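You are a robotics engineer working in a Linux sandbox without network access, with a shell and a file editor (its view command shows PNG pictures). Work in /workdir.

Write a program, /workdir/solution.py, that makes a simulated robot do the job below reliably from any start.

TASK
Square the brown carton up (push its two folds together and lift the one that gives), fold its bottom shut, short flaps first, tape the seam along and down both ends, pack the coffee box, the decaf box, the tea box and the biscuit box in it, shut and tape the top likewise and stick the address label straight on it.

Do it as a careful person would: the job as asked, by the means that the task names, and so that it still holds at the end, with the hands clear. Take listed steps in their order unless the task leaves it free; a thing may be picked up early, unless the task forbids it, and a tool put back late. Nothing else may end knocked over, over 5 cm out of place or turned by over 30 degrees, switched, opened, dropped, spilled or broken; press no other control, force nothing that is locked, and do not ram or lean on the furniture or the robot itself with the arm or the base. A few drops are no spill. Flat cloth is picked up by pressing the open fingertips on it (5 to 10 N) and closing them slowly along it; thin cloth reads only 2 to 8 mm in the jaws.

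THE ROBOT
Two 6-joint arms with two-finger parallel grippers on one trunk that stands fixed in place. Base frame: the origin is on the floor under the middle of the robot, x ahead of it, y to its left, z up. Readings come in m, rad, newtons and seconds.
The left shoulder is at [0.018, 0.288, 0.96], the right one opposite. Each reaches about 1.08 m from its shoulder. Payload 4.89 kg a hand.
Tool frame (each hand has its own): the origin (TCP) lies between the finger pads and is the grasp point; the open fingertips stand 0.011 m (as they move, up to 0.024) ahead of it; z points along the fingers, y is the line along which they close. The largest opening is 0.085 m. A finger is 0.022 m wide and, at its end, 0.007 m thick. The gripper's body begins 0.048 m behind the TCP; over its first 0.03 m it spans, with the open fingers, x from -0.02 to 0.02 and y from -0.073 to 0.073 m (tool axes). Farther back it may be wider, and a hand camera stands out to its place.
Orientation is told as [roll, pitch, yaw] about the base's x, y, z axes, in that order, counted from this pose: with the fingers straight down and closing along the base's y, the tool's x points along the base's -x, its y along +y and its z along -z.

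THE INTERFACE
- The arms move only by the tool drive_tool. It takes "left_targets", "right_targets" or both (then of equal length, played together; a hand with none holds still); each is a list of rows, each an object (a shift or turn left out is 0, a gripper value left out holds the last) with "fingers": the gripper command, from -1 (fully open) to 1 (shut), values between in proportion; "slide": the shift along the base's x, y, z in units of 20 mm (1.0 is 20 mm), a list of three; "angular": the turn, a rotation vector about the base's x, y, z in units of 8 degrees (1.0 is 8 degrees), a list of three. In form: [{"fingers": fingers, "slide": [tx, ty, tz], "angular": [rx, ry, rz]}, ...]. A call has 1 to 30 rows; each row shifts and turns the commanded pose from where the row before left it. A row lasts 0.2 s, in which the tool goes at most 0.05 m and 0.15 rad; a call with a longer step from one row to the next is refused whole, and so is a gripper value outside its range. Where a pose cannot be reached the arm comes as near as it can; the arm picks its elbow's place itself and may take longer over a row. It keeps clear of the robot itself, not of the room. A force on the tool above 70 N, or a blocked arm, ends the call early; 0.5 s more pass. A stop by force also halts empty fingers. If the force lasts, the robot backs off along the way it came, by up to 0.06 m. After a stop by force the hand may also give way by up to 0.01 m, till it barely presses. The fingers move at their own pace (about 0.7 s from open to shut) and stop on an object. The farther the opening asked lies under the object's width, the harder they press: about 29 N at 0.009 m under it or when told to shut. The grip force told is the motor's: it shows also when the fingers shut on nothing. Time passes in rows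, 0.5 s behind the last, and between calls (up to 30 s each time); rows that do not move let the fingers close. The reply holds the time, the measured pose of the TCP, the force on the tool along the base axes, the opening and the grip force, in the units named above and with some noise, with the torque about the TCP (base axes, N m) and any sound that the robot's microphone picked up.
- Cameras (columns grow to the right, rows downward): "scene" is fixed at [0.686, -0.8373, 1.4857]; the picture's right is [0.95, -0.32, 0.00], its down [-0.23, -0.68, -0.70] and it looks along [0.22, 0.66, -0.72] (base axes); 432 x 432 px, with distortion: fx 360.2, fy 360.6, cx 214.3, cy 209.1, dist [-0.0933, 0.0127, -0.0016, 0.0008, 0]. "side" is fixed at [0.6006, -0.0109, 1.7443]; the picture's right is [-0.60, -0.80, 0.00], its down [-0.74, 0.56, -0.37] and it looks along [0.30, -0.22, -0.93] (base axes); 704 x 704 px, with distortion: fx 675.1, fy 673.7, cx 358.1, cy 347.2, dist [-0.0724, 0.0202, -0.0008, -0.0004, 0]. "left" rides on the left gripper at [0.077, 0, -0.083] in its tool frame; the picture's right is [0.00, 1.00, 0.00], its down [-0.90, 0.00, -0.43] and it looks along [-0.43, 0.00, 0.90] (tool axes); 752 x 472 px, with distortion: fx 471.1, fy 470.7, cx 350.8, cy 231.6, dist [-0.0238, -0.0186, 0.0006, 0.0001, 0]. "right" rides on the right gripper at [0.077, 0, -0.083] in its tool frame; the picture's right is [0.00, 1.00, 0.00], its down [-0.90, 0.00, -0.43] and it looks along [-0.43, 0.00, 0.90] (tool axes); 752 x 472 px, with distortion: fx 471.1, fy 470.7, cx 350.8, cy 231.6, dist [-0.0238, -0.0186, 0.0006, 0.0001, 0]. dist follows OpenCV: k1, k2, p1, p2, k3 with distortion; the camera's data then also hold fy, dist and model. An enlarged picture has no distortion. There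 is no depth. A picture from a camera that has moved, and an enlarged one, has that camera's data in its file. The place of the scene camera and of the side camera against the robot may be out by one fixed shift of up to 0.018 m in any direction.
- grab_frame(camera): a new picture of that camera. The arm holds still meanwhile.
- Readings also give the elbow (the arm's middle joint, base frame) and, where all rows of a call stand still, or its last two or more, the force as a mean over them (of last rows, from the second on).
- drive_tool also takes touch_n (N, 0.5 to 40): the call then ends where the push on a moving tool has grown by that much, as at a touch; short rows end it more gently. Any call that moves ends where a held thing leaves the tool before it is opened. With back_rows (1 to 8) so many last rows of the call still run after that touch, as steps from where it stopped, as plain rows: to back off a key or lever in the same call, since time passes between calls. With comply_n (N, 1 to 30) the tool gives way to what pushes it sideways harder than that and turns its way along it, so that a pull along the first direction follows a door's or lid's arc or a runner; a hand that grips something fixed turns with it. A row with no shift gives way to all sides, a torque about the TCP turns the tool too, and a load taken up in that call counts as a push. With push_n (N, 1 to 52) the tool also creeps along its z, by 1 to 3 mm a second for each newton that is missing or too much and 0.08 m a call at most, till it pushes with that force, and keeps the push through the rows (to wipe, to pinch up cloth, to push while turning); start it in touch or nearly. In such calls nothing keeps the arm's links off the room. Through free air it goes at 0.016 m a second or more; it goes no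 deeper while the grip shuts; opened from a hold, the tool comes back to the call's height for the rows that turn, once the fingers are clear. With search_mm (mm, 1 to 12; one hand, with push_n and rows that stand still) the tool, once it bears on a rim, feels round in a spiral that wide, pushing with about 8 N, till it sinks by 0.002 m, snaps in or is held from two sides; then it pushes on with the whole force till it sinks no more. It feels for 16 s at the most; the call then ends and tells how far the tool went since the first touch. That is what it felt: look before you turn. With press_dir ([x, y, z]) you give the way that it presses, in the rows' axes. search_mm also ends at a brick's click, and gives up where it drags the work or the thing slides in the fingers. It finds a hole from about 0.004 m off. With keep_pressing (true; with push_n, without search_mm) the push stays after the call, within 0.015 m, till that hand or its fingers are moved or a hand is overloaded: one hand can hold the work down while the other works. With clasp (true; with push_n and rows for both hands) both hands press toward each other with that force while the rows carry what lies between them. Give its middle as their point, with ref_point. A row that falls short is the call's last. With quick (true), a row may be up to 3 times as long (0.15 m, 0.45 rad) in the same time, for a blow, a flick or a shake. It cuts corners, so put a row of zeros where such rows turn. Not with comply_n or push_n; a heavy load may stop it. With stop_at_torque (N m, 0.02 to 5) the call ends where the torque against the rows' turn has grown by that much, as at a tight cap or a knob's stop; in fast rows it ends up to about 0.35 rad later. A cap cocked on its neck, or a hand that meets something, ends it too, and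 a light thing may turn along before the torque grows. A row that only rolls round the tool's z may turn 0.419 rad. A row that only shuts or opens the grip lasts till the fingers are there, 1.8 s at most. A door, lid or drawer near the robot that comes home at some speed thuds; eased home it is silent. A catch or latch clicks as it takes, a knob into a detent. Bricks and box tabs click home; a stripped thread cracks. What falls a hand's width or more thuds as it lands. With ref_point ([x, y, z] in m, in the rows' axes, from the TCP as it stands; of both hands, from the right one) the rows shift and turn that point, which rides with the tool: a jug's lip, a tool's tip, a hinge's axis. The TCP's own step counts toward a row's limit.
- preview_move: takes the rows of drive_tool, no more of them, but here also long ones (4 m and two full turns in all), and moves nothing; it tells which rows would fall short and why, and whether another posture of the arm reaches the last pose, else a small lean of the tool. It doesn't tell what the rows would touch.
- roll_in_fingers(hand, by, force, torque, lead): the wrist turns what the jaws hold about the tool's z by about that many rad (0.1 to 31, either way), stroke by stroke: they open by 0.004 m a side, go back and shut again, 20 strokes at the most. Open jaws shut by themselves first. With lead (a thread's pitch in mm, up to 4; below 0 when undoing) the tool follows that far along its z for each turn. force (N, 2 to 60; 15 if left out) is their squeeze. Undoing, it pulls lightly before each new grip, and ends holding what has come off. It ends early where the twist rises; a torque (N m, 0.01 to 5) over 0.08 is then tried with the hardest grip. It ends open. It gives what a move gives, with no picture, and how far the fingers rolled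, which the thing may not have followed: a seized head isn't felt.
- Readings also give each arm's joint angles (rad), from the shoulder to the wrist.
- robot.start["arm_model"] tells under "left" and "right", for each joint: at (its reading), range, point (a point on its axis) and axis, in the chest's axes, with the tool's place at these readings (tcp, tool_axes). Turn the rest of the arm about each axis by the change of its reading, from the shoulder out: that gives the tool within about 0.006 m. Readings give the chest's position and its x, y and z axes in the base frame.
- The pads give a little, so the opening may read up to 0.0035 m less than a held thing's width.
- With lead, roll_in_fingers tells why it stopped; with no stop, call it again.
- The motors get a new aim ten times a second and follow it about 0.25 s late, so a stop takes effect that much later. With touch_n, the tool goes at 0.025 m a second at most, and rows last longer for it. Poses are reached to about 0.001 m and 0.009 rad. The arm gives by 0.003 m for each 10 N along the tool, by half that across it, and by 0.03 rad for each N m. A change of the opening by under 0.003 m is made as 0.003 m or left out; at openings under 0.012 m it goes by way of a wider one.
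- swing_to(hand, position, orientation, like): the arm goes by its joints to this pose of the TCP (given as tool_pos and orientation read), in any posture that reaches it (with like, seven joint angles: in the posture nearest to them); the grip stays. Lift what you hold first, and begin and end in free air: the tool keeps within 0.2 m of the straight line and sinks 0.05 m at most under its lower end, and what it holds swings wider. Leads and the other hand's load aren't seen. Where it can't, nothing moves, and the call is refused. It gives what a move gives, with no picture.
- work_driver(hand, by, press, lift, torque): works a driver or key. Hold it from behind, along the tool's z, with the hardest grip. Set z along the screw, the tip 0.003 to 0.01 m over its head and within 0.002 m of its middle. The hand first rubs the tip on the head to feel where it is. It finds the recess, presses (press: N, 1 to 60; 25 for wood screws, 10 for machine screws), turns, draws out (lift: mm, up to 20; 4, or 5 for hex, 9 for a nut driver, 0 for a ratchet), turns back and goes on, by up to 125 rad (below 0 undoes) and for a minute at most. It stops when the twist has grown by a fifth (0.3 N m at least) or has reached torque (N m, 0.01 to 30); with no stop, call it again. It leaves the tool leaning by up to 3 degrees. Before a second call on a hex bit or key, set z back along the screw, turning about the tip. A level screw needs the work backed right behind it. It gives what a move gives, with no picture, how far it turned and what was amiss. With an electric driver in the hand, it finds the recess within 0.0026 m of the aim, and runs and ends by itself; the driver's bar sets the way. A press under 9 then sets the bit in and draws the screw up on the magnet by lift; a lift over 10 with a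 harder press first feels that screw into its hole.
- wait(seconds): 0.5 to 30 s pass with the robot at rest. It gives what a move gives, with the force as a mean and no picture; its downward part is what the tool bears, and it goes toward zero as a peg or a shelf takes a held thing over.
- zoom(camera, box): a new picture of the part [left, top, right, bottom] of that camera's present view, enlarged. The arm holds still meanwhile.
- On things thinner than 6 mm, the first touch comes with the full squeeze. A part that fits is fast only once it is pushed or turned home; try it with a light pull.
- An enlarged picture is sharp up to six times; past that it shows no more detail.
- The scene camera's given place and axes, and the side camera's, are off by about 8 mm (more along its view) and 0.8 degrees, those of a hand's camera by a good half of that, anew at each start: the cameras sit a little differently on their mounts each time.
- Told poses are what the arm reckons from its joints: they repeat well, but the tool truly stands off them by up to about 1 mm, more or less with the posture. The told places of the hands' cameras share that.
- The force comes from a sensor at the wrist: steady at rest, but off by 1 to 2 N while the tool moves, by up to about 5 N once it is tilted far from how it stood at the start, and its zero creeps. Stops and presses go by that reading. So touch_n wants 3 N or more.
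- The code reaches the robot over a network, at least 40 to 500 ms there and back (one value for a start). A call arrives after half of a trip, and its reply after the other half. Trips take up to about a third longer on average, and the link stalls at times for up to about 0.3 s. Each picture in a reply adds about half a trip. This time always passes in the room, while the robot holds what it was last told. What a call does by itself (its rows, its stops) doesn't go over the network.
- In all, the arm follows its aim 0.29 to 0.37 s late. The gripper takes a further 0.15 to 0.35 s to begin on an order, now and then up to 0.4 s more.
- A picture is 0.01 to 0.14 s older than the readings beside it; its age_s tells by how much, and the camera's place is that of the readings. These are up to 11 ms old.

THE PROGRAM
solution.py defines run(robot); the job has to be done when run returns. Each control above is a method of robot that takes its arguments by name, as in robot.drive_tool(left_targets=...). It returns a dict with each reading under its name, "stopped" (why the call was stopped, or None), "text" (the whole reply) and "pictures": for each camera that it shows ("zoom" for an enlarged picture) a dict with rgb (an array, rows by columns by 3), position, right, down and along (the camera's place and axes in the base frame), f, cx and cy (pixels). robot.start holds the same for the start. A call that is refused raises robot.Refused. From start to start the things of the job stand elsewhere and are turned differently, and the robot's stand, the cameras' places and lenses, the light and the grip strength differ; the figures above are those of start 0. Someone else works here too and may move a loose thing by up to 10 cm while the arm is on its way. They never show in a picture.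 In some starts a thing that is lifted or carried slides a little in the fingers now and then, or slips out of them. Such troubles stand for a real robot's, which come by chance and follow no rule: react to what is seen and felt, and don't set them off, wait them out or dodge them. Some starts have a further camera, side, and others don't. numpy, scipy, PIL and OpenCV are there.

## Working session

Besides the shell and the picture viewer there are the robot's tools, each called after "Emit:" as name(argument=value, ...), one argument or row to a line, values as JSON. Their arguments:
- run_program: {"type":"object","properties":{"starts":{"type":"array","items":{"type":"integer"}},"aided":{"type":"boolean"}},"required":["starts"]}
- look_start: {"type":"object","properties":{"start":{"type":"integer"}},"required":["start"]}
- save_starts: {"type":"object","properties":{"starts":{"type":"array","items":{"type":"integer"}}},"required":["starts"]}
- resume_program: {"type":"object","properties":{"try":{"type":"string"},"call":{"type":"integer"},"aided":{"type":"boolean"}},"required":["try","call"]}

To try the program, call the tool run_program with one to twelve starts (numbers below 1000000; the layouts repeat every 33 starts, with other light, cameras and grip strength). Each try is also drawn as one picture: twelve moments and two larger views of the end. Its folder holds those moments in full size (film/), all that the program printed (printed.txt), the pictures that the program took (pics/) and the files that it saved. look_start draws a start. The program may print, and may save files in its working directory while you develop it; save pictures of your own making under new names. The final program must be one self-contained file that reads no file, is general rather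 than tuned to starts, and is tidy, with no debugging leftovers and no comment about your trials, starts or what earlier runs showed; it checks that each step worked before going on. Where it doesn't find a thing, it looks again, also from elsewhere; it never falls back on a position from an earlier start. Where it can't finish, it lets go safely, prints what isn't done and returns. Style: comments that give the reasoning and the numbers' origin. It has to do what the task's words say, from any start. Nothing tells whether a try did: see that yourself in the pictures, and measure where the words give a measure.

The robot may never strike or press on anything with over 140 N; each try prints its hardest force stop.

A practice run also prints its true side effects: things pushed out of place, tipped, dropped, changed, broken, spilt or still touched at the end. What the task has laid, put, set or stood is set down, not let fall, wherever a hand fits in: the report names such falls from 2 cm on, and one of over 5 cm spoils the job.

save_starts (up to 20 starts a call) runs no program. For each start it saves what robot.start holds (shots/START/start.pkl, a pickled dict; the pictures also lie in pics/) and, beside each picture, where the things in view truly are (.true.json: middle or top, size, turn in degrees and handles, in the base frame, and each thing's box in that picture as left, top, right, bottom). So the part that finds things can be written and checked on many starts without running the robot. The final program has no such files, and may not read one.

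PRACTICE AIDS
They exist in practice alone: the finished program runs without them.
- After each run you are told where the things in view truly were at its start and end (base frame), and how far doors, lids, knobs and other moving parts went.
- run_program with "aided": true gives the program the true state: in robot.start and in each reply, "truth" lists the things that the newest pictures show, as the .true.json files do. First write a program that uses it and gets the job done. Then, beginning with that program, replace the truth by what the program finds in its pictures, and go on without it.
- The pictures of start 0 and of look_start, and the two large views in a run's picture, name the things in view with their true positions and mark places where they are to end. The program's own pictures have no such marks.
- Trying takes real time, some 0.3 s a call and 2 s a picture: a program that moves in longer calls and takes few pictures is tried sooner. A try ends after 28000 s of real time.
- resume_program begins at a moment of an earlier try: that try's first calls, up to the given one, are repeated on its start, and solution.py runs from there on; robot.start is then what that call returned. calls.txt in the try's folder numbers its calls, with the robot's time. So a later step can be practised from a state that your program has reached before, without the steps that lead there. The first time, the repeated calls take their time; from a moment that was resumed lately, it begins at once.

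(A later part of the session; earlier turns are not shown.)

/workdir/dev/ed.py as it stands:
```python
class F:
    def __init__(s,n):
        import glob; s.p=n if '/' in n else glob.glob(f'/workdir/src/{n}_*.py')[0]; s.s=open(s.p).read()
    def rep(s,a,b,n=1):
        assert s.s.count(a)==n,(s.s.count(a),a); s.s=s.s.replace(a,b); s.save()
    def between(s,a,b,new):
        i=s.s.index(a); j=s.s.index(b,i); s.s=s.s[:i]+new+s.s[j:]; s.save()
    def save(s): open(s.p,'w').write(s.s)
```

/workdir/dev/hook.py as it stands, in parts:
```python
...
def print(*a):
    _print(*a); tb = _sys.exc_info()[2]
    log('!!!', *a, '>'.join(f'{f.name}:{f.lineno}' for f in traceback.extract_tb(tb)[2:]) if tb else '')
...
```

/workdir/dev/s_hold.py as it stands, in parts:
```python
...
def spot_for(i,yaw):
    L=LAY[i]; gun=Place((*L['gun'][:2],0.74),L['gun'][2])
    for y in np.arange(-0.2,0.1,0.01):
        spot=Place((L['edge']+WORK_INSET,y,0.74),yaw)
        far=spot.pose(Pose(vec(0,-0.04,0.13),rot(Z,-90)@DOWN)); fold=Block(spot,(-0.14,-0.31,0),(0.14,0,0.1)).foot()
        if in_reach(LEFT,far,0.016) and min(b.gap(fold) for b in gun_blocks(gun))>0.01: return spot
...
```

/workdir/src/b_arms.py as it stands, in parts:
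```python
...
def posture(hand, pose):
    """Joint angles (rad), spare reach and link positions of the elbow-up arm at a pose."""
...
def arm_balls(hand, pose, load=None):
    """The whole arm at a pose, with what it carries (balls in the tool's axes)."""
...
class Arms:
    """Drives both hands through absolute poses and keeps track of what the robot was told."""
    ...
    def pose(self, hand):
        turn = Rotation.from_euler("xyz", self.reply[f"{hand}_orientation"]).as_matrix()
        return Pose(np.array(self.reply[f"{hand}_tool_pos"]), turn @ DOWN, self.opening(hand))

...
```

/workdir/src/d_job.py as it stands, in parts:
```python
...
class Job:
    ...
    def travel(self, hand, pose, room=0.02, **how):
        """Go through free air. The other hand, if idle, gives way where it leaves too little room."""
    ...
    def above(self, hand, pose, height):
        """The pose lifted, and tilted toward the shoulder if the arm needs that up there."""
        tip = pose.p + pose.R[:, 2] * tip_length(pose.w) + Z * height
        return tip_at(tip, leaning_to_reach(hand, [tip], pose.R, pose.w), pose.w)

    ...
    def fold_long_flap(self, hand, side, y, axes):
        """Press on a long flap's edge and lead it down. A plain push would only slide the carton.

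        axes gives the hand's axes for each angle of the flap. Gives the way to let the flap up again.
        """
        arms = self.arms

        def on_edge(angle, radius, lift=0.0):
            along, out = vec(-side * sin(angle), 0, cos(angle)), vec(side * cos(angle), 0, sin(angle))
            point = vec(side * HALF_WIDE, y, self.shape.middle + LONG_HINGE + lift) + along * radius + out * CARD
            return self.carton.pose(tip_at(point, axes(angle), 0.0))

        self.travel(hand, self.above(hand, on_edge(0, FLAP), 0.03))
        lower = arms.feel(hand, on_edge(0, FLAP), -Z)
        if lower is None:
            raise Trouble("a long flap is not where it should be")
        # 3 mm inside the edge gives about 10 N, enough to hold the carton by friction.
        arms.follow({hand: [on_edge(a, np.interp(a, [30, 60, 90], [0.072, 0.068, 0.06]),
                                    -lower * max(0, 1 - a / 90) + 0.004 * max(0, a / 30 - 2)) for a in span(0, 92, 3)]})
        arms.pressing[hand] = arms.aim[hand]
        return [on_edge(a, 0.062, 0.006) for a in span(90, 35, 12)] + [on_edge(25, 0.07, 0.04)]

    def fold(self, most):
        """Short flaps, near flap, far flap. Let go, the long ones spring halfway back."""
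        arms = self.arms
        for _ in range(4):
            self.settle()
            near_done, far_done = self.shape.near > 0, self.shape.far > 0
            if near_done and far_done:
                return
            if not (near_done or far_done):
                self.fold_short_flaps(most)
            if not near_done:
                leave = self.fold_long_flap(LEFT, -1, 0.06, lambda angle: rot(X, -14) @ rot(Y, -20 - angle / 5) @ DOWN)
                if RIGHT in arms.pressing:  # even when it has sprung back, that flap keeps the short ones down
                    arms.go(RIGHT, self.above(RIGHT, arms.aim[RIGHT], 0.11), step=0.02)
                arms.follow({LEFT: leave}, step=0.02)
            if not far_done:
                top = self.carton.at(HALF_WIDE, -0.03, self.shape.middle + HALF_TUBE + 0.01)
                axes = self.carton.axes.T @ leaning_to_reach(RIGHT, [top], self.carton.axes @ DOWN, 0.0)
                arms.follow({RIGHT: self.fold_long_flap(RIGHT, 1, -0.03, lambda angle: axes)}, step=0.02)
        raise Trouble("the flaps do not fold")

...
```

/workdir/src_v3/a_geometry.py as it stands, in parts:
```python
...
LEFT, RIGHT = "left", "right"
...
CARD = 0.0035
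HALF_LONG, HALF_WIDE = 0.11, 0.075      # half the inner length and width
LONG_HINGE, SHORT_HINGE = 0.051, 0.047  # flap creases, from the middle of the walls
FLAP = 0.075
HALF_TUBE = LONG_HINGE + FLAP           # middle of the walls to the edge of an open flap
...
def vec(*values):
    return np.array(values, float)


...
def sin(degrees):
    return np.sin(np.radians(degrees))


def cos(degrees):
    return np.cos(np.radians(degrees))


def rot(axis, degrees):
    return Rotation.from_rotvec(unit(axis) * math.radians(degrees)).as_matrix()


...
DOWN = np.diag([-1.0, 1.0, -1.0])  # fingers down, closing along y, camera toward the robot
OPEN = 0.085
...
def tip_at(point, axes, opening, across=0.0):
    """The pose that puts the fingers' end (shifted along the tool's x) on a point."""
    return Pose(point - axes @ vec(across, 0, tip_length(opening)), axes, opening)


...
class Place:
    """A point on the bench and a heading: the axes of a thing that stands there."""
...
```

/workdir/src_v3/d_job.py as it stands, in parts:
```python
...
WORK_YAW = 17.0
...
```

```bash
cd /workdir; cat > dev/s_near.py <<'E'
exec(open('/workdir/dev/s_hold.py').read().split("if __name__")[0])
for i in (10,0,29):
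  for yaw in (17,21,25):
    c=spot_for(i,19); c=Place(c.origin,yaw); mid=HALF_TUBE
    ast=next(c.pose(tip_at(vec(0.042,0,mid+SHORT_HINGE+CARD),rot(Z,s)@DOWN,OPEN)) for s in (180,185,175,190,170,195,165,200,160) if abs(posture(RIGHT,c.pose(tip_at(vec(0.042,0,mid+SHORT_HINGE+CARD),rot(Z,s)@DOWN,OPEN))).q[5])<2.91)
    B=arm_balls(RIGHT,ast); o=[]
    for y,tx in ((0.06,-14),(0.075,-14),(0.06,-20),(0.06,-26),(0.07,-20)):
        g=[]
        for a,up in ((0,0.03),(0,0),(30,0),(60,0),(90,0)):
            pt=vec(-HALF_WIDE,y,mid+LONG_HINGE+up)+vec(sin(a),0,cos(a))*np.interp(a,[30,60,90],[.072,.068,.06])
            p=c.pose(tip_at(pt,rot(X,tx)@rot(Y,-20-a/5)@DOWN,0.0)); A=arm_balls(LEFT,p)
            d=np.linalg.norm(A[:,None,:3]-B[None,:,:3],axis=2)-A[:,3:]-B[:,3]; a_,b_=np.unravel_index(d.argmin(),d.shape); g.append(f'{d.min()*1000:.0f}({a_},{b_})')
        o.append(f'{y},{tx}: '+' '.join(g))
    print(i,yaw); print('   '+'\n   '.join(o if i==10 else [o[0],o[-1]]))
E
python3 dev/s_near.py | tail -n +2
```

```text
10 17
   0.06,-14: -7(67,35) 13(44,35) 9(43,35) 18(39,35) 37(39,35)
   0.075,-14: 1(67,35) 24(67,35) 22(43,35) 30(39,35) 42(79,71)
   0.06,-20: -2(67,35) 21(67,35) 25(43,35) 27(79,71) 39(79,77)
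   0.06,-26: 4(67,35) 26(67,35) 32(67,35) 27(79,71) 39(79,77)
   0.07,-20: 4(67,35) 26(67,35) 32(67,35) 29(79,71) 41(79,71)
10 21
   0.06,-14: -9(67,35) 8(44,35) 3(43,35) 13(39,35) 34(39,35)
   0.075,-14: -3(67,35) 19(44,35) 16(43,35) 25(39,35) 43(39,35)
   0.06,-20: -6(67,35) 18(67,35) 18(43,35) 31(39,35) 42(79,77)
   0.06,-26: -0(67,35) 23(67,35) 29(67,35) 32(79,71) 42(79,77)
   0.07,-20: -1(67,35) 22(67,35) 27(43,35) 34(79,71) 45(79,71)
10 25
   0.06,-14: -10(67,35) 3(44,35) -2(43,35) 9(39,35) 32(39,35)
   0.075,-14: -6(67,35) 14(44,35) 10(43,35) 20(39,35) 40(39,35)
   0.06,-20: -8(67,35) 15(44,35) 12(43,35) 26(39,35) 45(69,53)
   0.06,-26: -4(67,35) 20(67,35) 26(67,35) 37(79,71) 46(79,77)
   0.07,-20: -4(67,35) 20(67,35) 21(43,35) 34(39,35) 49(79,71)
0 17
   0.06,-14: -2(67,35) 21(44,35) 18(43,35) 23(79,71) 35(79,77)
   0.07,-20: 10(67,35) 31(67,35) 37(67,35) 25(79,71) 37(79,71)
0 21
   0.06,-14: -6(67,35) 14(44,35) 11(43,35) 20(39,35) 38(39,35)
   0.07,-20: 5(67,35) 27(67,35) 33(67,35) 29(79,71) 41(79,71)
0 25
   0.06,-14: -9(67,35) 9(44,35) 5(43,35) 14(39,35) 34(39,35)
   0.07,-20: 0(67,35) 23(67,35) 29(43,35) 34(79,71) 45(79,71)
29 17
   0.06,-14: 2(67,35) 24(67,35) 24(43,35) 23(79,71) 35(79,77)
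   0.07,-20: 16(67,35) 35(67,35) 41(67,35) 25(79,71) 37(79,71)
29 21
   0.06,-14: -3(67,35) 20(44,35) 17(43,35) 25(39,35) 38(79,77)
   0.07,-20: 10(67,35) 30(67,35) 37(67,35) 29(79,71) 41(79,71)
29 25
   0.06,-14: -7(67,35) 14(44,35) 10(43,35) 19(39,35) 38(39,35)
   0.07,-20: 4(67,35) 26(67,35) 33(67,35) 29(79,71) 41(79,71)
```

```bash
cd /workdir; cat > /tmp/e4.py <<'E'
exec(open('/workdir/dev/ed.py').read())
d=F('d')
d.rep("self.fold_long_flap(LEFT, -1, 0.06, lambda angle: rot(X, -14)","self.fold_long_flap(LEFT, -1, 0.068, lambda angle: rot(X, -20)")
d.rep("self.travel(hand, self.above(hand, on_edge(0, FLAP), 0.03))","self.travel(hand, self.above(hand, on_edge(0, FLAP), 0.025))")
E
python3 /tmp/e4.py; NOISE=0.003 TILT=5 SEED=3 python3 dev/fake.py 0 7 10 29 1 22| cut -c1-250
python3 dev/build.py dev
```

```text
0 e=0.64 y0=-0.12 mc,mt,mb,g-15,g0,s lv=0.51 n=326 22s  | ok
7 e=0.58 y0=-0.18 mc,md,dd,md,g-15,s lv=0.56 n=322 18s loads@fold_long_fl:1480=2 arm-obst@take_box:1102=-4 arm-obst@grip:333=-1 arm-obst@put_in:1235=1 | ok
10 e=0.54 y0=-0.20 g0 lv=0.51 n=286 14s loads@fold_long_fl:1480=1 | ok
29 e=0.69 y0=-0.07 mc,mt,mb,md,g-30,s lv=0.51 n=341 25s  | ok
1 e=0.48 y0=-0.16 g0 lv=0.51 n=283 13s  | ok
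22 e=0.56 y0=-0.08 mt,g-15,g0 lv=0.51 n=294 16s  | ok
```

Emit:
run_program(
  starts=[62,33,36,38,41,46,50,52,55,59,60,65],
  aided=true,
)

```text
start 62: the program ran to its end; ended at 1218 s after 428 calls; force stops 0; side effects: none; picture: runs/048_start62/film.png
truly, at the start (base frame, m): brown carton middle [0.841, -0.305, 0.742], turned -94.0 degrees; coffee box middle [0.86, 0.052, 0.761], turned -15.0 degrees; brown carton inside top [0.797, -0.302, 0.818], turned -94.0 degrees; decaf box middle [0.75, 0.17, 0.761], turned -130.0 degrees; tea box middle [0.874, -0.061, 0.76], turned -58.0 degrees; biscuit box middle [0.763, -0.086, 0.759], turned -59.0 degrees; address label middle [1.04, 0.055, 0.815], turned -69.0 degrees; brown carton back bottom flap middle [0.743, -0.448, 0.751], turned to 0.0 degrees (shut 90.0, open 0.0); brown carton back wall middle [0.831, -0.455, 0.751], turned to 178.0 degrees (shut 90.0, open 0.0); brown carton front bottom flap middle [0.753, -0.299, 0.742], turned to 0.0 degrees (shut 90.0, open 0.0); brown carton left bottom flap middle [0.759, -0.264, 0.748], turned to 0.0 degrees (shut 90.0, open 0.0); brown carton left wall middle [0.844, -0.27, 0.748], turned to 2.0 degrees (shut 90.0, open 0.0); brown carton back top flap middle [0.92, -0.461, 0.751], turned to 0.0 degrees (shut 90.0, open 0.0); brown carton front top flap middle [0.93, -0.311, 0.742], turned to 0.0 degrees (shut 90.0, open 0.0)
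truly, at the end (base frame, m): brown carton middle [0.851, -0.135, 0.793], turned -69.0 degrees; coffee box middle [0.76, -0.116, 0.768], turned 111.0 degrees; brown carton inside top [0.779, -0.162, 0.748], turned -69.0 degrees; decaf box middle [0.796, -0.213, 0.768], turned 111.0 degrees; tea box middle [0.763, -0.119, 0.809], turned 111.0 degrees; biscuit box middle [0.796, -0.21, 0.808], turned -70.0 degrees; address label middle [0.748, -0.181, 0.845], turned -157.0 degrees
truly, parts that move: brown carton back bottom flap turns from 90 (shut) to 0 (open) degrees: 0 at the start, 0 to 90.3 on the way, 89.9 at the end; brown carton back wall turns from 90 (shut) to 0 (open) degrees: 178 at the start, 64.2 to 178 on the way, 91 at the end; brown carton front bottom flap turns from 90 (shut) to 0 (open) degrees: 0 at the start, -0.1 to 90.3 on the way, 89.9 at the end; brown carton left bottom flap turns from 90 (shut) to 0 (open) degrees: 0 at the start, 0 to 127.8 on the way, 89.7 at the end; brown carton left wall turns from 90 (shut) to 0 (open) degrees: 2 at the start, 2 to 115.8 on the way, 89 at the end; brown carton back top flap turns from 90 (shut) to 0 (open) degrees: 0 at the start, 0 to 90.3 on the way, 90.1 at the end; brown carton front top flap turns from 90 (shut) to 0 (open) degrees: 0 at the start, -0.2 to 90.3 on the way, 90.1 at the end; brown carton left top flap turns from 90 (shut) to 0 (open) degrees: 0 at the start, 0 to 90 on the way, 89.8 at the end
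All steps are done.

start 33: the program ran to its end; ended at 1344 s after 478 calls; force stops 0; side effects: none; picture: runs/048_start33/film.png
truly, at the start (base frame, m): brown carton middle [0.836, -0.292, 0.742], turned -63.0 degrees; coffee box middle [0.737, -0.089, 0.761], turned 99.0 degrees; brown carton inside top [0.796, -0.312, 0.818], turned -63.0 degrees; decaf box middle [0.922, 0.162, 0.761], turned 30.0 degrees; tea box middle [0.834, -0.089, 0.76], turned -24.0 degrees; biscuit box middle [0.715, 0.05, 0.759], turned 2.0 degrees; address label middle [1.008, -0.134, 0.815], turned -95.0 degrees; brown carton left bottom flap middle [0.744, -0.299, 0.748], turned to 0.0 degrees (shut 90.0, open 0.0); brown carton front bottom flap middle [0.756, -0.332, 0.742], turned to 0.0 degrees (shut 90.0, open 0.0); brown carton left wall middle [0.82, -0.261, 0.748], turned to 2.0 degrees (shut 90.0, open 0.0); brown carton back bottom flap middle [0.824, -0.466, 0.751], turned to 0.0 degrees (shut 90.0, open 0.0); brown carton back wall middle [0.903, -0.426, 0.751], turned to 178.0 degrees (shut 90.0, open 0.0); brown carton left top flap middle [0.896, -0.223, 0.748], turned to 0.0 degrees (shut 90.0, open 0.0); brown carton front top flap middle [0.915, -0.252, 0.742], turned to 0.0 degrees (shut 90.0, open 0.0); brown carton back top flap middle [0.982, -0.386, 0.751], turned to 0.0 degrees (shut 90.0, open 0.0)
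truly, at the end (base frame, m): brown carton middle [0.802, -0.22, 0.793], turned -71.0 degrees; coffee box middle [0.712, -0.202, 0.768], turned -71.0 degrees; brown carton inside top [0.729, -0.245, 0.748], turned -71.0 degrees; decaf box middle [0.745, -0.295, 0.768], turned -70.0 degrees; tea box middle [0.713, -0.202, 0.809], turned 109.0 degrees; biscuit box middle [0.745, -0.295, 0.808], turned -70.0 degrees; address label middle [0.696, -0.264, 0.845], turned -160.0 degrees; brown carton back top flap middle [0.693, -0.26, 0.843], turned to 90.1 degrees (shut 90.0, open 0.0); brown carton back wall middle [0.657, -0.273, 0.792], turned to 91.0 degrees (shut 90.0, open 0.0); brown carton right top flap middle [0.753, -0.316, 0.839], turned to 89.8 degrees (shut 90.0, open 0.0)
truly, parts that move: brown carton left bottom flap turns from 90 (shut) to 0 (open) degrees: 0 at the start, 0 to 126.8 on the way, 89.7 at the end; brown carton front bottom flap turns from 90 (shut) to 0 (open) degrees: 0 at the start, -0.2 to 90.3 on the way, 89.9 at the end; brown carton left wall turns from 90 (shut) to 0 (open) degrees: 2 at the start, 2 to 116.8 on the way, 89 at the end; brown carton back bottom flap turns from 90 (shut) to 0 (open) degrees: 0 at the start, -0.3 to 90.3 on the way, 89.9 at the end; brown carton back wall turns from 90 (shut) to 0 (open) degrees: 178 at the start, 63.2 to 178 on the way, 91 at the end; brown carton left top flap turns from 90 (shut) to 0 (open) degrees: 0 at the start, 0 to 90 on the way, 89.8 at the end; brown carton front top flap turns from 90 (shut) to 0 (open) degrees: 0 at the start, -0.5 to 90.3 on the way, 90.1 at the end; brown carton back top flap turns from 90 (shut) to 0 (open) degrees: 0 at the start, 0 to 90.3 on the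 way, 90.1 at the end
All steps are done.

start 36: the program ran to its end; ended at 938 s after 353 calls; force stops 0; side effects: none; picture: runs/048_start36/film.png
truly, at the start (base frame, m): brown carton middle [0.688, -0.21, 0.742], turned -91.0 degrees; coffee box middle [0.768, 0.214, 0.761], turned -139.0 degrees; brown carton inside top [0.643, -0.209, 0.818], turned -91.0 degrees; decaf box middle [0.539, 0.076, 0.761], turned -30.0 degrees; tea box middle [0.551, -0.036, 0.76], turned 172.0 degrees; biscuit box middle [0.728, 0.046, 0.759], turned -60.0 degrees; address label middle [0.865, -0.034, 0.815], turned -114.0 degrees; brown carton back wall middle [0.685, -0.36, 0.751], turned to 178.0 degrees (shut 90.0, open 0.0); brown carton back bottom flap middle [0.596, -0.358, 0.751], turned to 0.0 degrees (shut 90.0, open 0.0); brown carton back top flap middle [0.773, -0.362, 0.751], turned to 0.0 degrees (shut 90.0, open 0.0); red tape gun middle [0.696, -0.558, 0.769], turned 3.0 degrees; brown carton front bottom flap middle [0.599, -0.208, 0.742], turned to 0.0 degrees (shut 90.0, open 0.0); brown carton left wall middle [0.689, -0.175, 0.748], turned to 2.0 degrees (shut 90.0, open 0.0); brown carton left bottom flap middle [0.604, -0.173, 0.748], turned to 0.0 degrees (shut 90.0, open 0.0); brown carton front top flap middle [0.777, -0.212, 0.742], turned to 0.0 degrees (shut 90.0, open 0.0); brown carton left top flap middle [0.774, -0.177, 0.748], turned to 0.0 degrees (shut 90.0, open 0.0)
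truly, at the end (base frame, m): brown carton middle [0.655, -0.142, 0.792], turned -70.0 degrees; coffee box middle [0.564, -0.122, 0.768], turned -69.0 degrees; brown carton inside top [0.583, -0.168, 0.748], turned -70.0 degrees; decaf box middle [0.6, -0.218, 0.768], turned -70.0 degrees; tea box middle [0.565, -0.123, 0.809], turned -69.0 degrees; biscuit box middle [0.601, -0.219, 0.808], turned -70.0 degrees; address label middle [0.551, -0.186, 0.845], turned -160.0 degrees; brown carton right top flap middle [0.608, -0.239, 0.839], turned to 89.8 degrees (shut 90.0, open 0.0); brown carton back top flap middle [0.548, -0.184, 0.843], turned to 90.1 degrees (shut 90.0, open 0.0); brown carton right wall middle [0.622, -0.275, 0.792], turned to 89.0 degrees (shut 90.0, open 0.0); brown carton back wall middle [0.512, -0.197, 0.792], turned to 91.0 degrees (shut 90.0, open 0.0); brown carton front top flap middle [0.62, -0.155, 0.843], turned to 90.1 degrees (shut 90.0, open 0.0)
truly, parts that move: brown carton back wall turns from 90 (shut) to 0 (open) degrees: 178 at the start, 67.8 to 178 on the way, 91 at the end; brown carton back bottom flap turns from 90 (shut) to 0 (open) degrees: 0 at the start, -0.5 to 90.3 on the way, 90 at the end; brown carton back top flap turns from 90 (shut) to 0 (open) degrees: 0 at the start, 0 to 90.3 on the way, 90.1 at the end; brown carton front bottom flap turns from 90 (shut) to 0 (open) degrees: 0 at the start, 0 to 90.3 on the way, 90 at the end; brown carton left wall turns from 90 (shut) to 0 (open) degrees: 2 at the start, 2 to 112.2 on the way, 89 at the end; brown carton left bottom flap turns from 90 (shut) to 0 (open) degrees: 0 at the start, 0 to 125.4 on the way, 89.7 at the end; brown carton front top flap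 turns from 90 (shut) to 0 (open) degrees: 0 at the start, -0.6 to 90.3 on the way, 90.1 at the end; brown carton left top flap turns from 90 (shut) to 0 (open) degrees: 0 at the start, 0 to 90 on the way, 89.8 at the end
All steps are done.

start 38: the program ran to its end; ended at 1000 s after 371 calls; force stops 0; side effects: none; picture: runs/048_start38/film.png
truly, at the start (base frame, m): brown carton middle [0.728, -0.055, 0.742], turned -97.0 degrees; coffee box middle [0.634, 0.326, 0.761], turned 51.0 degrees; brown carton inside top [0.684, -0.05, 0.818], turned -97.0 degrees; decaf box middle [0.732, 0.151, 0.761], turned 6.0 degrees; tea box middle [0.612, 0.12, 0.76], turned 166.0 degrees; biscuit box middle [0.751, 0.304, 0.759], turned 29.0 degrees; address label middle [0.916, 0.122, 0.815], turned -81.0 degrees; brown carton back wall middle [0.71, -0.204, 0.751], turned to 178.0 degrees (shut 90.0, open 0.0); brown carton right wall middle [0.705, -0.239, 0.744], turned to 2.0 degrees (shut 90.0, open 0.0); brown carton back bottom flap middle [0.621, -0.193, 0.751], turned to 0.0 degrees (shut 90.0, open 0.0); brown carton right bottom flap middle [0.621, -0.228, 0.744], turned to -0.0 degrees (shut 90.0, open 0.0); brown carton back top flap middle [0.798, -0.215, 0.751], turned to 0.0 degrees (shut 90.0, open 0.0); brown carton front bottom flap middle [0.64, -0.044, 0.742], turned to 0.0 degrees (shut 90.0, open 0.0); brown carton left wall middle [0.732, -0.02, 0.748], turned to 2.0 degrees (shut 90.0, open 0.0); label feeder middle [0.919, 0.123, 0.777], turned -81.0 degrees; red tape gun middle [0.838, -0.448, 0.769], turned 24.0 degrees
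truly, at the end (base frame, m): coffee box middle [0.615, -0.048, 0.768], turned 111.0 degrees; brown carton inside top [0.631, -0.09, 0.748], turned -70.0 degrees; decaf box middle [0.648, -0.139, 0.768], turned -69.0 degrees; tea box middle [0.613, -0.048, 0.809], turned -69.0 degrees; biscuit box middle [0.647, -0.138, 0.808], turned -69.0 degrees; address label middle [0.597, -0.109, 0.845], turned -159.0 degrees; brown carton right top flap middle [0.657, -0.16, 0.839], turned to 89.8 degrees (shut 90.0, open 0.0)
truly, parts that move: brown carton back wall turns from 90 (shut) to 0 (open) degrees: 178 at the start, 67.8 to 178 on the way, 90.9 at the end; brown carton right wall turns from 90 (shut) to 0 (open) degrees: 2 at the start, 2 to 112.2 on the way, 89.1 at the end; brown carton back bottom flap turns from 90 (shut) to 0 (open) degrees: 0 at the start, -0.5 to 90.3 on the way, 90 at the end; brown carton right bottom flap turns from 90 (shut) to 0 (open) degrees: -0 at the start, -0 to 127.4 on the way, 89.7 at the end; brown carton back top flap turns from 90 (shut) to 0 (open) degrees: 0 at the start, 0 to 90.3 on the way, 90.1 at the end; brown carton front bottom flap turns from 90 (shut) to 0 (open) degrees: 0 at the start, -0.2 to 90.3 on the way, 90 at the end; brown carton left wall turns from 90 (shut) to 0 (open) degrees: 2 at the start, 2 to 112.2 on the way, 89.1 at the end; brown carton front top flap turns from 90 (shut) to 0 (open) degrees: 0 at the start, -0.4 to 90.3 on the way, 90.1 at the end
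All steps are done.

start 41: the program ran to its end; ended at 1053 s after 388 calls; force stops 0; side effects: none; picture: runs/048_start41/film.png
truly, at the start (base frame, m): brown carton middle [0.756, -0.195, 0.742], turned -94.0 degrees; coffee box middle [0.895, 0.176, 0.761], turned -3.0 degrees; brown carton inside top [0.712, -0.192, 0.818], turned -94.0 degrees; decaf box middle [0.759, 0.237, 0.761], turned -168.0 degrees; tea box middle [0.777, -0.013, 0.76], turned 119.0 degrees; biscuit box middle [0.665, 0.154, 0.759], turned -88.0 degrees; address label middle [0.921, -0.01, 0.815], turned -105.0 degrees; brown carton front bottom flap middle [0.668, -0.189, 0.742], turned to 0.0 degrees (shut 90.0, open 0.0); brown carton left bottom flap middle [0.674, -0.154, 0.748], turned to 0.0 degrees (shut 90.0, open 0.0); brown carton back bottom flap middle [0.658, -0.339, 0.751], turned to 0.0 degrees (shut 90.0, open 0.0); brown carton right bottom flap middle [0.66, -0.374, 0.744], turned to -0.0 degrees (shut 90.0, open 0.0); brown carton left wall middle [0.759, -0.16, 0.748], turned to 2.0 degrees (shut 90.0, open 0.0); brown carton back wall middle [0.747, -0.344, 0.751], turned to 178.0 degrees (shut 90.0, open 0.0); brown carton right wall middle [0.744, -0.38, 0.744], turned to 2.0 degrees (shut 90.0, open 0.0); brown carton left top flap middle [0.843, -0.165, 0.748], turned to 0.0 degrees (shut 90.0, open 0.0); label feeder middle [0.924, -0.011, 0.777], turned -105.0 degrees
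truly, at the end (base frame, m): brown carton middle [0.747, -0.144, 0.793], turned -69.0 degrees; coffee box middle [0.657, -0.129, 0.768], turned 111.0 degrees; brown carton inside top [0.675, -0.171, 0.748], turned -69.0 degrees; decaf box middle [0.693, -0.217, 0.768], turned 111.0 degrees; tea box middle [0.657, -0.127, 0.809], turned -69.0 degrees; biscuit box middle [0.692, -0.22, 0.808], turned 110.0 degrees; address label middle [0.641, -0.188, 0.845], turned -159.0 degrees; brown carton back top flap middle [0.64, -0.187, 0.843], turned to 90.1 degrees (shut 90.0, open 0.0); brown carton right top flap middle [0.701, -0.241, 0.839], turned to 89.8 degrees (shut 90.0, open 0.0); brown carton back wall middle [0.604, -0.2, 0.792], turned to 90.9 degrees (shut 90.0, open 0.0)
truly, parts that move: brown carton front bottom flap turns from 90 (shut) to 0 (open) degrees: 0 at the start, 0 to 90.3 on the way, 89.9 at the end; brown carton left bottom flap turns from 90 (shut) to 0 (open) degrees: 0 at the start, 0 to 126.3 on the way, 89.7 at the end; brown carton back bottom flap turns from 90 (shut) to 0 (open) degrees: 0 at the start, -0.4 to 90.3 on the way, 89.9 at the end; brown carton right bottom flap turns from 90 (shut) to 0 (open) degrees: -0 at the start, -0 to 126.9 on the way, 89.7 at the end; brown carton left wall turns from 90 (shut) to 0 (open) degrees: 2 at the start, 2 to 97 on the way, 89.1 at the end; brown carton back wall turns from 90 (shut) to 0 (open) degrees: 178 at the start, 83 to 178 on the way, 90.9 at the end; brown carton right wall turns from 90 (shut) to 0 (open) degrees: 2 at the start, 2 to 97 on the way, 89.1 at the end; brown carton left top flap turns from 90 (shut) to 0 (open) degrees: 0 at the start, 0 to 90 on the way,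 89.8 at the end
Could not shut and tape the bottom: the right hand has lost what it carried.
All steps are done.

start 46: the program ran to its end; ended at 1258 s after 424 calls; force stops 0; side effects: none; picture: runs/048_start46/film.png
truly, at the start (base frame, m): brown carton middle [0.803, -0.213, 0.742], turned -64.0 degrees; coffee box middle [0.713, 0.05, 0.761], turned -6.0 degrees; brown carton inside top [0.763, -0.233, 0.818], turned -64.0 degrees; decaf box middle [0.733, 0.141, 0.761], turned 12.0 degrees; tea box middle [0.856, 0.014, 0.76], turned 34.0 degrees; biscuit box middle [0.866, 0.147, 0.759], turned 174.0 degrees; address label middle [1.019, 0.053, 0.815], turned -107.0 degrees; brown carton left bottom flap middle [0.711, -0.219, 0.748], turned to 0.0 degrees (shut 90.0, open 0.0); brown carton front bottom flap middle [0.723, -0.253, 0.742], turned to 0.0 degrees (shut 90.0, open 0.0); brown carton left wall middle [0.787, -0.182, 0.748], turned to 2.0 degrees (shut 90.0, open 0.0); brown carton back bottom flap middle [0.79, -0.387, 0.751], turned to 0.0 degrees (shut 90.0, open 0.0); brown carton back wall middle [0.869, -0.348, 0.751], turned to 178.0 degrees (shut 90.0, open 0.0); brown carton left top flap middle [0.863, -0.144, 0.748], turned to 0.0 degrees (shut 90.0, open 0.0); brown carton front top flap middle [0.882, -0.174, 0.742], turned to 0.0 degrees (shut 90.0, open 0.0); brown carton back top flap middle [0.949, -0.308, 0.751], turned to 0.0 degrees (shut 90.0, open 0.0)
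truly, at the end (base frame, m): brown carton middle [0.798, -0.099, 0.793], turned -70.0 degrees; coffee box middle [0.708, -0.082, 0.768], turned 110.0 degrees; decaf box middle [0.743, -0.176, 0.768], turned -69.0 degrees; tea box middle [0.709, -0.082, 0.809], turned 111.0 degrees; biscuit box middle [0.742, -0.175, 0.808], turned 110.0 degrees; address label middle [0.693, -0.145, 0.845], turned -160.0 degrees
truly, parts that move: brown carton left bottom flap turns from 90 (shut) to 0 (open) degrees: 0 at the start, 0 to 127.3 on the way, 89.7 at the end; brown carton front bottom flap turns from 90 (shut) to 0 (open) degrees: 0 at the start, 0 to 90.3 on the way, 89.9 at the end; brown carton left wall turns from 90 (shut) to 0 (open) degrees: 2 at the start, 2 to 97.2 on the way, 89 at the end; brown carton back bottom flap turns from 90 (shut) to 0 (open) degrees: 0 at the start, -0.6 to 90.3 on the way, 89.9 at the end; brown carton back wall turns from 90 (shut) to 0 (open) degrees: 178 at the start, 82.8 to 178 on the way, 91 at the end; brown carton left top flap turns from 90 (shut) to 0 (open) degrees: 0 at the start, 0 to 90 on the way, 89.8 at the end; brown carton front top flap turns from 90 (shut) to 0 (open) degrees: 0 at the start, -0.1 to 90.3 on the way, 90.1 at the end; brown carton back top flap turns from 90 (shut) to 0 (open) degrees: 0 at the start, 0 to 90.3 on the way, 90.1 at the end
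Could not pack the boxes: the left hand has lost what it carried.
Could not shut and tape the top: the right hand has lost what it carried.
Could not recover: the tape gun is out of reach.
Could not recover: the tape gun is out of reach.
Could not recover: the tape gun is out of reach.
All steps are done.

start 50: the program ran to its end; ended at 990 s after 362 calls; force stops 0; side effects: none; picture: runs/048_start50/film.png
truly, at the start (base frame, m): brown carton middle [0.78, -0.151, 0.742], turned -103.0 degrees; coffee box middle [0.737, 0.061, 0.761], turned -173.0 degrees; brown carton inside top [0.737, -0.141, 0.818], turned -103.0 degrees; decaf box middle [0.755, 0.196, 0.761], turned -64.0 degrees; tea box middle [0.831, 0.324, 0.76], turned -58.0 degrees; biscuit box middle [0.944, 0.309, 0.759], turned 1.0 degrees; address label middle [0.919, 0.127, 0.815], turned -77.0 degrees; brown carton back bottom flap middle [0.659, -0.277, 0.751], turned to 0.0 degrees (shut 90.0, open 0.0); brown carton front bottom flap middle [0.694, -0.131, 0.742], turned to 0.0 degrees (shut 90.0, open 0.0); brown carton right bottom flap middle [0.654, -0.312, 0.744], turned to -0.0 degrees (shut 90.0, open 0.0); brown carton left bottom flap middle [0.706, -0.097, 0.748], turned to 0.0 degrees (shut 90.0, open 0.0); brown carton back wall middle [0.745, -0.297, 0.751], turned to 178.0 degrees (shut 90.0, open 0.0); brown carton right wall middle [0.737, -0.332, 0.744], turned to 2.0 degrees (shut 90.0, open 0.0); brown carton left wall middle [0.788, -0.117, 0.748], turned to 2.0 degrees (shut 90.0, open 0.0); brown carton back top flap middle [0.832, -0.318, 0.751], turned to 0.0 degrees (shut 90.0, open 0.0); brown carton front top flap middle [0.866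, -0.172, 0.742], turned to 0.0 degrees (shut 90.0, open 0.0)
truly, at the end (base frame, m): brown carton middle [0.801, -0.099, 0.792], turned -72.0 degrees; coffee box middle [0.709, -0.077, 0.768], turned -72.0 degrees; brown carton inside top [0.728, -0.123, 0.748], turned -72.0 degrees; decaf box middle [0.741, -0.174, 0.768], turned 108.0 degrees; tea box middle [0.709, -0.079, 0.809], turned 108.0 degrees; biscuit box middle [0.742, -0.173, 0.808], turned -72.0 degrees; address label middle [0.696, -0.141, 0.845], turned -160.0 degrees
truly, parts that move: brown carton back bottom flap turns from 90 (shut) to 0 (open) degrees: 0 at the start, -0.5 to 90.3 on the way, 90 at the end; brown carton front bottom flap turns from 90 (shut) to 0 (open) degrees: 0 at the start, -0.2 to 90.3 on the way, 90 at the end; brown carton right bottom flap turns from 90 (shut) to 0 (open) degrees: -0 at the start, -0 to 125.7 on the way, 89.7 at the end; brown carton left bottom flap turns from 90 (shut) to 0 (open) degrees: 0 at the start, 0 to 127.1 on the way, 89.7 at the end; brown carton back wall turns from 90 (shut) to 0 (open) degrees: 178 at the start, 82.2 to 178 on the way, 91 at the end; brown carton right wall turns from 90 (shut) to 0 (open) degrees: 2 at the start, 2 to 97.8 on the way, 89 at the end; brown carton left wall turns from 90 (shut) to 0 (open) degrees: 2 at the start, 2 to 97.8 on the way, 89 at the end; brown carton back top flap turns from 90 (shut) to 0 (open) degrees: 0 at the start, 0 to 90.3 on the way, 90.1 at the end
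All steps are done.

start 52: the program ran to its end; ended at 1199 s after 420 calls; force stops 0; side effects: none; picture: runs/048_start52/film.png
truly, at the start (base frame, m): brown carton middle [0.853, -0.135, 0.742], turned -96.0 degrees; coffee box middle [0.708, 0.053, 0.761], turned 48.0 degrees; brown carton inside top [0.809, -0.13, 0.818], turned -96.0 degrees; decaf box middle [0.701, 0.218, 0.761], turned 43.0 degrees; tea box middle [0.839, 0.112, 0.76], turned -22.0 degrees; biscuit box middle [0.862, 0.248, 0.759], turned -136.0 degrees; address label middle [0.986, 0.12, 0.815], turned -87.0 degrees; brown carton back bottom flap middle [0.749, -0.274, 0.751], turned to 0.0 degrees (shut 90.0, open 0.0); brown carton front bottom flap middle [0.765, -0.125, 0.742], turned to 0.0 degrees (shut 90.0, open 0.0); brown carton left bottom flap middle [0.773, -0.091, 0.748], turned to 0.0 degrees (shut 90.0, open 0.0); brown carton right bottom flap middle [0.749, -0.31, 0.744], turned to -0.0 degrees (shut 90.0, open 0.0)
truly, at the end (base frame, m): brown carton middle [0.804, -0.098, 0.793], turned -70.0 degrees; coffee box middle [0.715, -0.079, 0.768], turned 109.0 degrees; brown carton inside top [0.732, -0.124, 0.748], turned -70.0 degrees; decaf box middle [0.748, -0.173, 0.768], turned -70.0 degrees; tea box middle [0.714, -0.079, 0.809], turned 110.0 degrees; biscuit box middle [0.748, -0.17, 0.808], turned 110.0 degrees; address label middle [0.698, -0.14, 0.845], turned -158.0 degrees
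truly, parts that move: brown carton back bottom flap turns from 90 (shut) to 0 (open) degrees: 0 at the start, -0.6 to 90.3 on the way, 90 at the end; brown carton front bottom flap turns from 90 (shut) to 0 (open) degrees: 0 at the start, -0.1 to 90.3 on the way, 90 at the end; brown carton left bottom flap turns from 90 (shut) to 0 (open) degrees: 0 at the start, 0 to 129.4 on the way, 89.7 at the end; brown carton right bottom flap turns from 90 (shut) to 0 (open) degrees: -0 at the start, -0 to 123.1 on the way, 89.7 at the end; brown carton left wall turns from 90 (shut) to 0 (open) degrees: 2 at the start, 2 to 97.4 on the way, 89 at the end; brown carton back wall turns from 90 (shut) to 0 (open) degrees: 178 at the start, 82.6 to 178 on the way, 91 at the end; brown carton back top flap turns from 90 (shut) to 0 (open) degrees: 0 at the start, -0.1 to 90.3 on the way, 90.1 at the end; brown carton left top flap turns from 90 (shut) to 0 (open) degrees: 0 at the start, 0 to 90 on the way, 89.8 at the end
All steps are done.

start 55: the program ran to its end; ended at 1064 s after 379 calls; force stops 0; side effects: none; picture: runs/048_start55/film.png
truly, at the start (base frame, m): brown carton middle [0.778, -0.114, 0.742], turned -75.0 degrees; coffee box middle [0.699, 0.354, 0.761], turned -179.0 degrees; brown carton inside top [0.735, -0.126, 0.818], turned -75.0 degrees; decaf box middle [0.681, 0.194, 0.761], turned 135.0 degrees; tea box middle [0.708, 0.083, 0.76], turned 7.0 degrees; biscuit box middle [0.812, 0.169, 0.759], turned -140.0 degrees; address label middle [0.955, 0.156, 0.815], turned -105.0 degrees; brown carton back bottom flap middle [0.73, -0.282, 0.751], turned to 0.0 degrees (shut 90.0, open 0.0); brown carton right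 bottom flap middle [0.743, -0.315, 0.744], turned to -0.0 degrees (shut 90.0, open 0.0); brown carton front bottom flap middle [0.692, -0.137, 0.742], turned to 0.0 degrees (shut 90.0, open 0.0); brown carton back wall middle [0.816, -0.259, 0.751], turned to 178.0 degrees (shut 90.0, open 0.0); brown carton left bottom flap middle [0.686, -0.102, 0.748], turned to 0.0 degrees (shut 90.0, open 0.0); red tape gun middle [0.814, -0.439, 0.769], turned 10.0 degrees; brown carton left wall middle [0.769, -0.08, 0.748], turned to 2.0 degrees (shut 90.0, open 0.0); brown carton back top flap middle [0.902, -0.236, 0.751], turned to 0.0 degrees (shut 90.0, open 0.0); brown carton front top flap middle [0.863, -0.091, 0.742], turned to 0.0 degrees (shut 90.0, open 0.0)
truly, at the end (base frame, m): brown carton middle [0.749, -0.034, 0.793], turned -70.0 degrees; coffee box middle [0.659, -0.016, 0.768], turned -70.0 degrees; brown carton inside top [0.677, -0.061, 0.748], turned -70.0 degrees; decaf box middle [0.694, -0.112, 0.768], turned 110.0 degrees; tea box middle [0.659, -0.016, 0.809], turned -70.0 degrees; biscuit box middle [0.694, -0.11, 0.808], turned 110.0 degrees; address label middle [0.644, -0.077, 0.845], turned -160.0 degrees
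truly, parts that move: brown carton back bottom flap turns from 90 (shut) to 0 (open) degrees: 0 at the start, -0.5 to 90.3 on the way, 89.9 at the end; brown carton right bottom flap turns from 90 (shut) to 0 (open) degrees: -0 at the start, -0 to 127 on the way, 89.7 at the end; brown carton front bottom flap turns from 90 (shut) to 0 (open) degrees: 0 at the start, 0 to 90.3 on the way, 89.9 at the end; brown carton back wall turns from 90 (shut) to 0 (open) degrees: 178 at the start, 82.3 to 178 on the way, 91 at the end; brown carton left bottom flap turns from 90 (shut) to 0 (open) degrees: 0 at the start, 0 to 127.5 on the way, 89.7 at the end; brown carton left wall turns from 90 (shut) to 0 (open) degrees: 2 at the start, 2 to 97.7 on the way, 89 at the end; brown carton back top flap turns from 90 (shut) to 0 (open) degrees: 0 at the start, 0 to 90.3 on the way, 90.1 at the end; brown carton front top flap turns from 90 (shut) to 0 (open) degrees: 0 at the start, -0.9 to 90.3 on the way, 90.1 at the end
Could not pack the boxes: the left hand has lost what it carried.
All steps are done.

start 59: the program ran to its end; ended at 368 s after 128 calls; force stops 0; side effects: parcel gun is still touched; picture: runs/048_start59/film.png
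truly, at the start (base frame, m): brown carton middle [0.607, -0.28, 0.742], turned -84.0 degrees; coffee box middle [0.623, -0.093, 0.761], turned -140.0 degrees; brown carton inside top [0.563, -0.284, 0.818], turned -84.0 degrees; decaf box middle [0.634, 0.051, 0.761], turned 128.0 degrees; tea box middle [0.694, 0.16, 0.76], turned 168.0 degrees; biscuit box middle [0.885, 0.057, 0.759], turned 180.0 degrees; address label middle [0.877, -0.06, 0.815], turned -111.0 degrees; brown carton back bottom flap middle [0.533, -0.437, 0.751], turned to 0.0 degrees (shut 90.0, open 0.0); brown carton front bottom flap middle [0.519, -0.288, 0.742], turned to 0.0 degrees (shut 90.0, open 0.0); brown carton left bottom flap middle [0.519, -0.253, 0.748], turned to 0.0 degrees (shut 90.0, open 0.0); brown carton back wall middle [0.621, -0.429, 0.751], turned to 178.0 degrees (shut 90.0, open 0.0); brown carton left wall middle [0.604, -0.245, 0.748], turned to 2.0 degrees (shut 90.0, open 0.0); brown carton back top flap middle [0.71, -0.42, 0.751], turned to 0.0 degrees (shut 90.0, open 0.0); brown carton front top flap middle [0.695, -0.271, 0.742], turned to 0.0 degrees (shut 90.0, open 0.0); brown carton left top flap middle [0.688, -0.236, 0.748], turned to 0.0 degrees (shut 90.0, open 0.0); red tape gun middle [0.676, -0.693, 0.769], turned 16.0 degrees
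truly, at the end (base frame, m): brown carton middle [0.516, -0.221, 0.866], turned -67.0 degrees; coffee box middle [0.74, 0.009, 0.761], turned -180.0 degrees; brown carton inside top [0.587, -0.192, 0.911], turned -67.0 degrees; decaf box middle [0.606, 0.084, 0.761], turned 179.0 degrees; tea box middle [0.694, 0.16, 0.76], turned 168.0 degrees; biscuit box middle [0.885, 0.057, 0.759], turned 180.0 degrees; address label middle [0.877, -0.06, 0.815], turned -111.0 degrees; red tape gun middle [0.698, -0.76, 0.903], turned -16.0 degrees; brown carton left bottom flap middle [0.559, -0.125, 0.915], turned to 87.4 degrees (shut 90.0, open 0.0); brown carton front bottom flap middle [0.541, -0.211, 0.944], turned to 45.8 degrees (shut 90.0, open 0.0); brown carton back bottom flap middle [0.634, -0.174, 0.945], turned to 43.8 degrees (shut 90.0, open 0.0); brown carton left wall middle [0.544, -0.089, 0.866], turned to 89.1 degrees (shut 90.0, open 0.0); brown carton right bottom flap middle [0.616, -0.261, 0.915], turned to 87.2 degrees (shut 90.0, open 0.0); brown carton back wall middle [0.659, -0.164, 0.866], turned to 90.9 degrees (shut 90.0, open 0.0); brown carton left top flap middle [0.544, -0.089, 0.782], turned to 0.0 degrees (shut 90.0, open 0.0); brown carton right wall middle [0.63, -0.296, 0.866], turned to 89.1 degrees (shut 90.0, open 0.0)
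truly, parts that move: brown carton back bottom flap turns from 90 (shut) to 0 (open) degrees: 0 at the start, -0.6 to 85.8 on the way, 43.8 at the end; brown carton front bottom flap turns from 90 (shut) to 0 (open) degrees: 0 at the start, -0.1 to 90.3 on the way, 45.8 at the end; brown carton left bottom flap turns from 90 (shut) to 0 (open) degrees: 0 at the start, 0 to 127.2 on the way, 87.4 at the end; brown carton back wall turns from 90 (shut) to 0 (open) degrees: 178 at the start, 63.7 to 178 on the way, 90.9 at the end; brown carton left wall turns from 90 (shut) to 0 (open) degrees: 2 at the start, 2 to 116.3 on the way, 89.1 at the end; brown carton back top flap turns from 90 (shut) to 0 (open) degrees: 0 at the start, 0 to 7.3 on the way, 1.3 at the end; brown carton front top flap turns from 90 (shut) to 0 (open) degrees: 0 at the start, 0 to 1.4 on the way, 1.4 at the end; brown carton left top flap turns from 90 (shut) to 0 (open) degrees: 0 at the start, 0 to 0 on the way, 0 at the end
Could not shut and tape the bottom: stopped in row 14 (right hand): the arm was blocked (forearm on something outside); the commanded pose is now the measured one.
Could not recover: stopped in row 12 (right hand): the arm was blocked; the commanded pose is now the measured one.
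Could not recover: stopped in row 9 (right hand): the arm was blocked; the commanded pose is now the measured one.
Could not recover: stopped in row 8 (right hand): the arm was blocked; the commanded pose is now the measured one.
Not done: shut and tape the bottom; lay it on its side; stand it upright; pack the boxes; shut and tape the top; stick the label on.

start 60: the program ran to its end; ended at 1102 s after 361 calls; force stops 0; side effects: none; picture: runs/048_start60/film.png
truly, at the start (base frame, m): brown carton middle [0.728, -0.142, 0.742], turned -78.0 degrees; coffee box middle [0.676, 0.096, 0.761], turned -75.0 degrees; brown carton inside top [0.684, -0.151, 0.818], turned -78.0 degrees; decaf box middle [0.608, 0.236, 0.761], turned -109.0 degrees; tea box middle [0.788, 0.196, 0.76], turned -33.0 degrees; biscuit box middle [0.683, 0.328, 0.759], turned 179.0 degrees; address label middle [0.928, 0.121, 0.815], turned -88.0 degrees; brown carton back bottom flap middle [0.671, -0.307, 0.751], turned to 0.0 degrees (shut 90.0, open 0.0); brown carton back wall middle [0.758, -0.289, 0.751], turned to 178.0 degrees (shut 90.0, open 0.0); brown carton front bottom flap middle [0.641, -0.16, 0.742], turned to 0.0 degrees (shut 90.0, open 0.0); brown carton left bottom flap middle [0.638, -0.125, 0.748], turned to 0.0 degrees (shut 90.0, open 0.0); brown carton back top flap middle [0.845, -0.271, 0.751], turned to 0.0 degrees (shut 90.0, open 0.0); brown carton left wall middle [0.721, -0.108, 0.748], turned to 2.0 degrees (shut 90.0, open 0.0); red tape gun middle [0.751, -0.485, 0.769], turned 17.0 degrees; brown carton front top flap middle [0.815, -0.124, 0.742], turned to 0.0 degrees (shut 90.0, open 0.0); brown carton left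 top flap middle [0.804, -0.091, 0.748], turned to 0.0 degrees (shut 90.0, open 0.0)
truly, at the end (base frame, m): brown carton middle [0.707, -0.079, 0.792], turned -70.0 degrees; coffee box middle [0.617, -0.062, 0.768], turned 110.0 degrees; brown carton inside top [0.635, -0.105, 0.748], turned -70.0 degrees; decaf box middle [0.651, -0.155, 0.768], turned 110.0 degrees; tea box middle [0.616, -0.062, 0.809], turned 110.0 degrees; biscuit box middle [0.652, -0.156, 0.808], turned 110.0 degrees; address label middle [0.601, -0.124, 0.845], turned -160.0 degrees; brown carton right top flap middle [0.66, -0.176, 0.839], turned to 89.8 degrees (shut 90.0, open 0.0); brown carton back top flap middle [0.599, -0.121, 0.843], turned to 90.1 degrees (shut 90.0, open 0.0)
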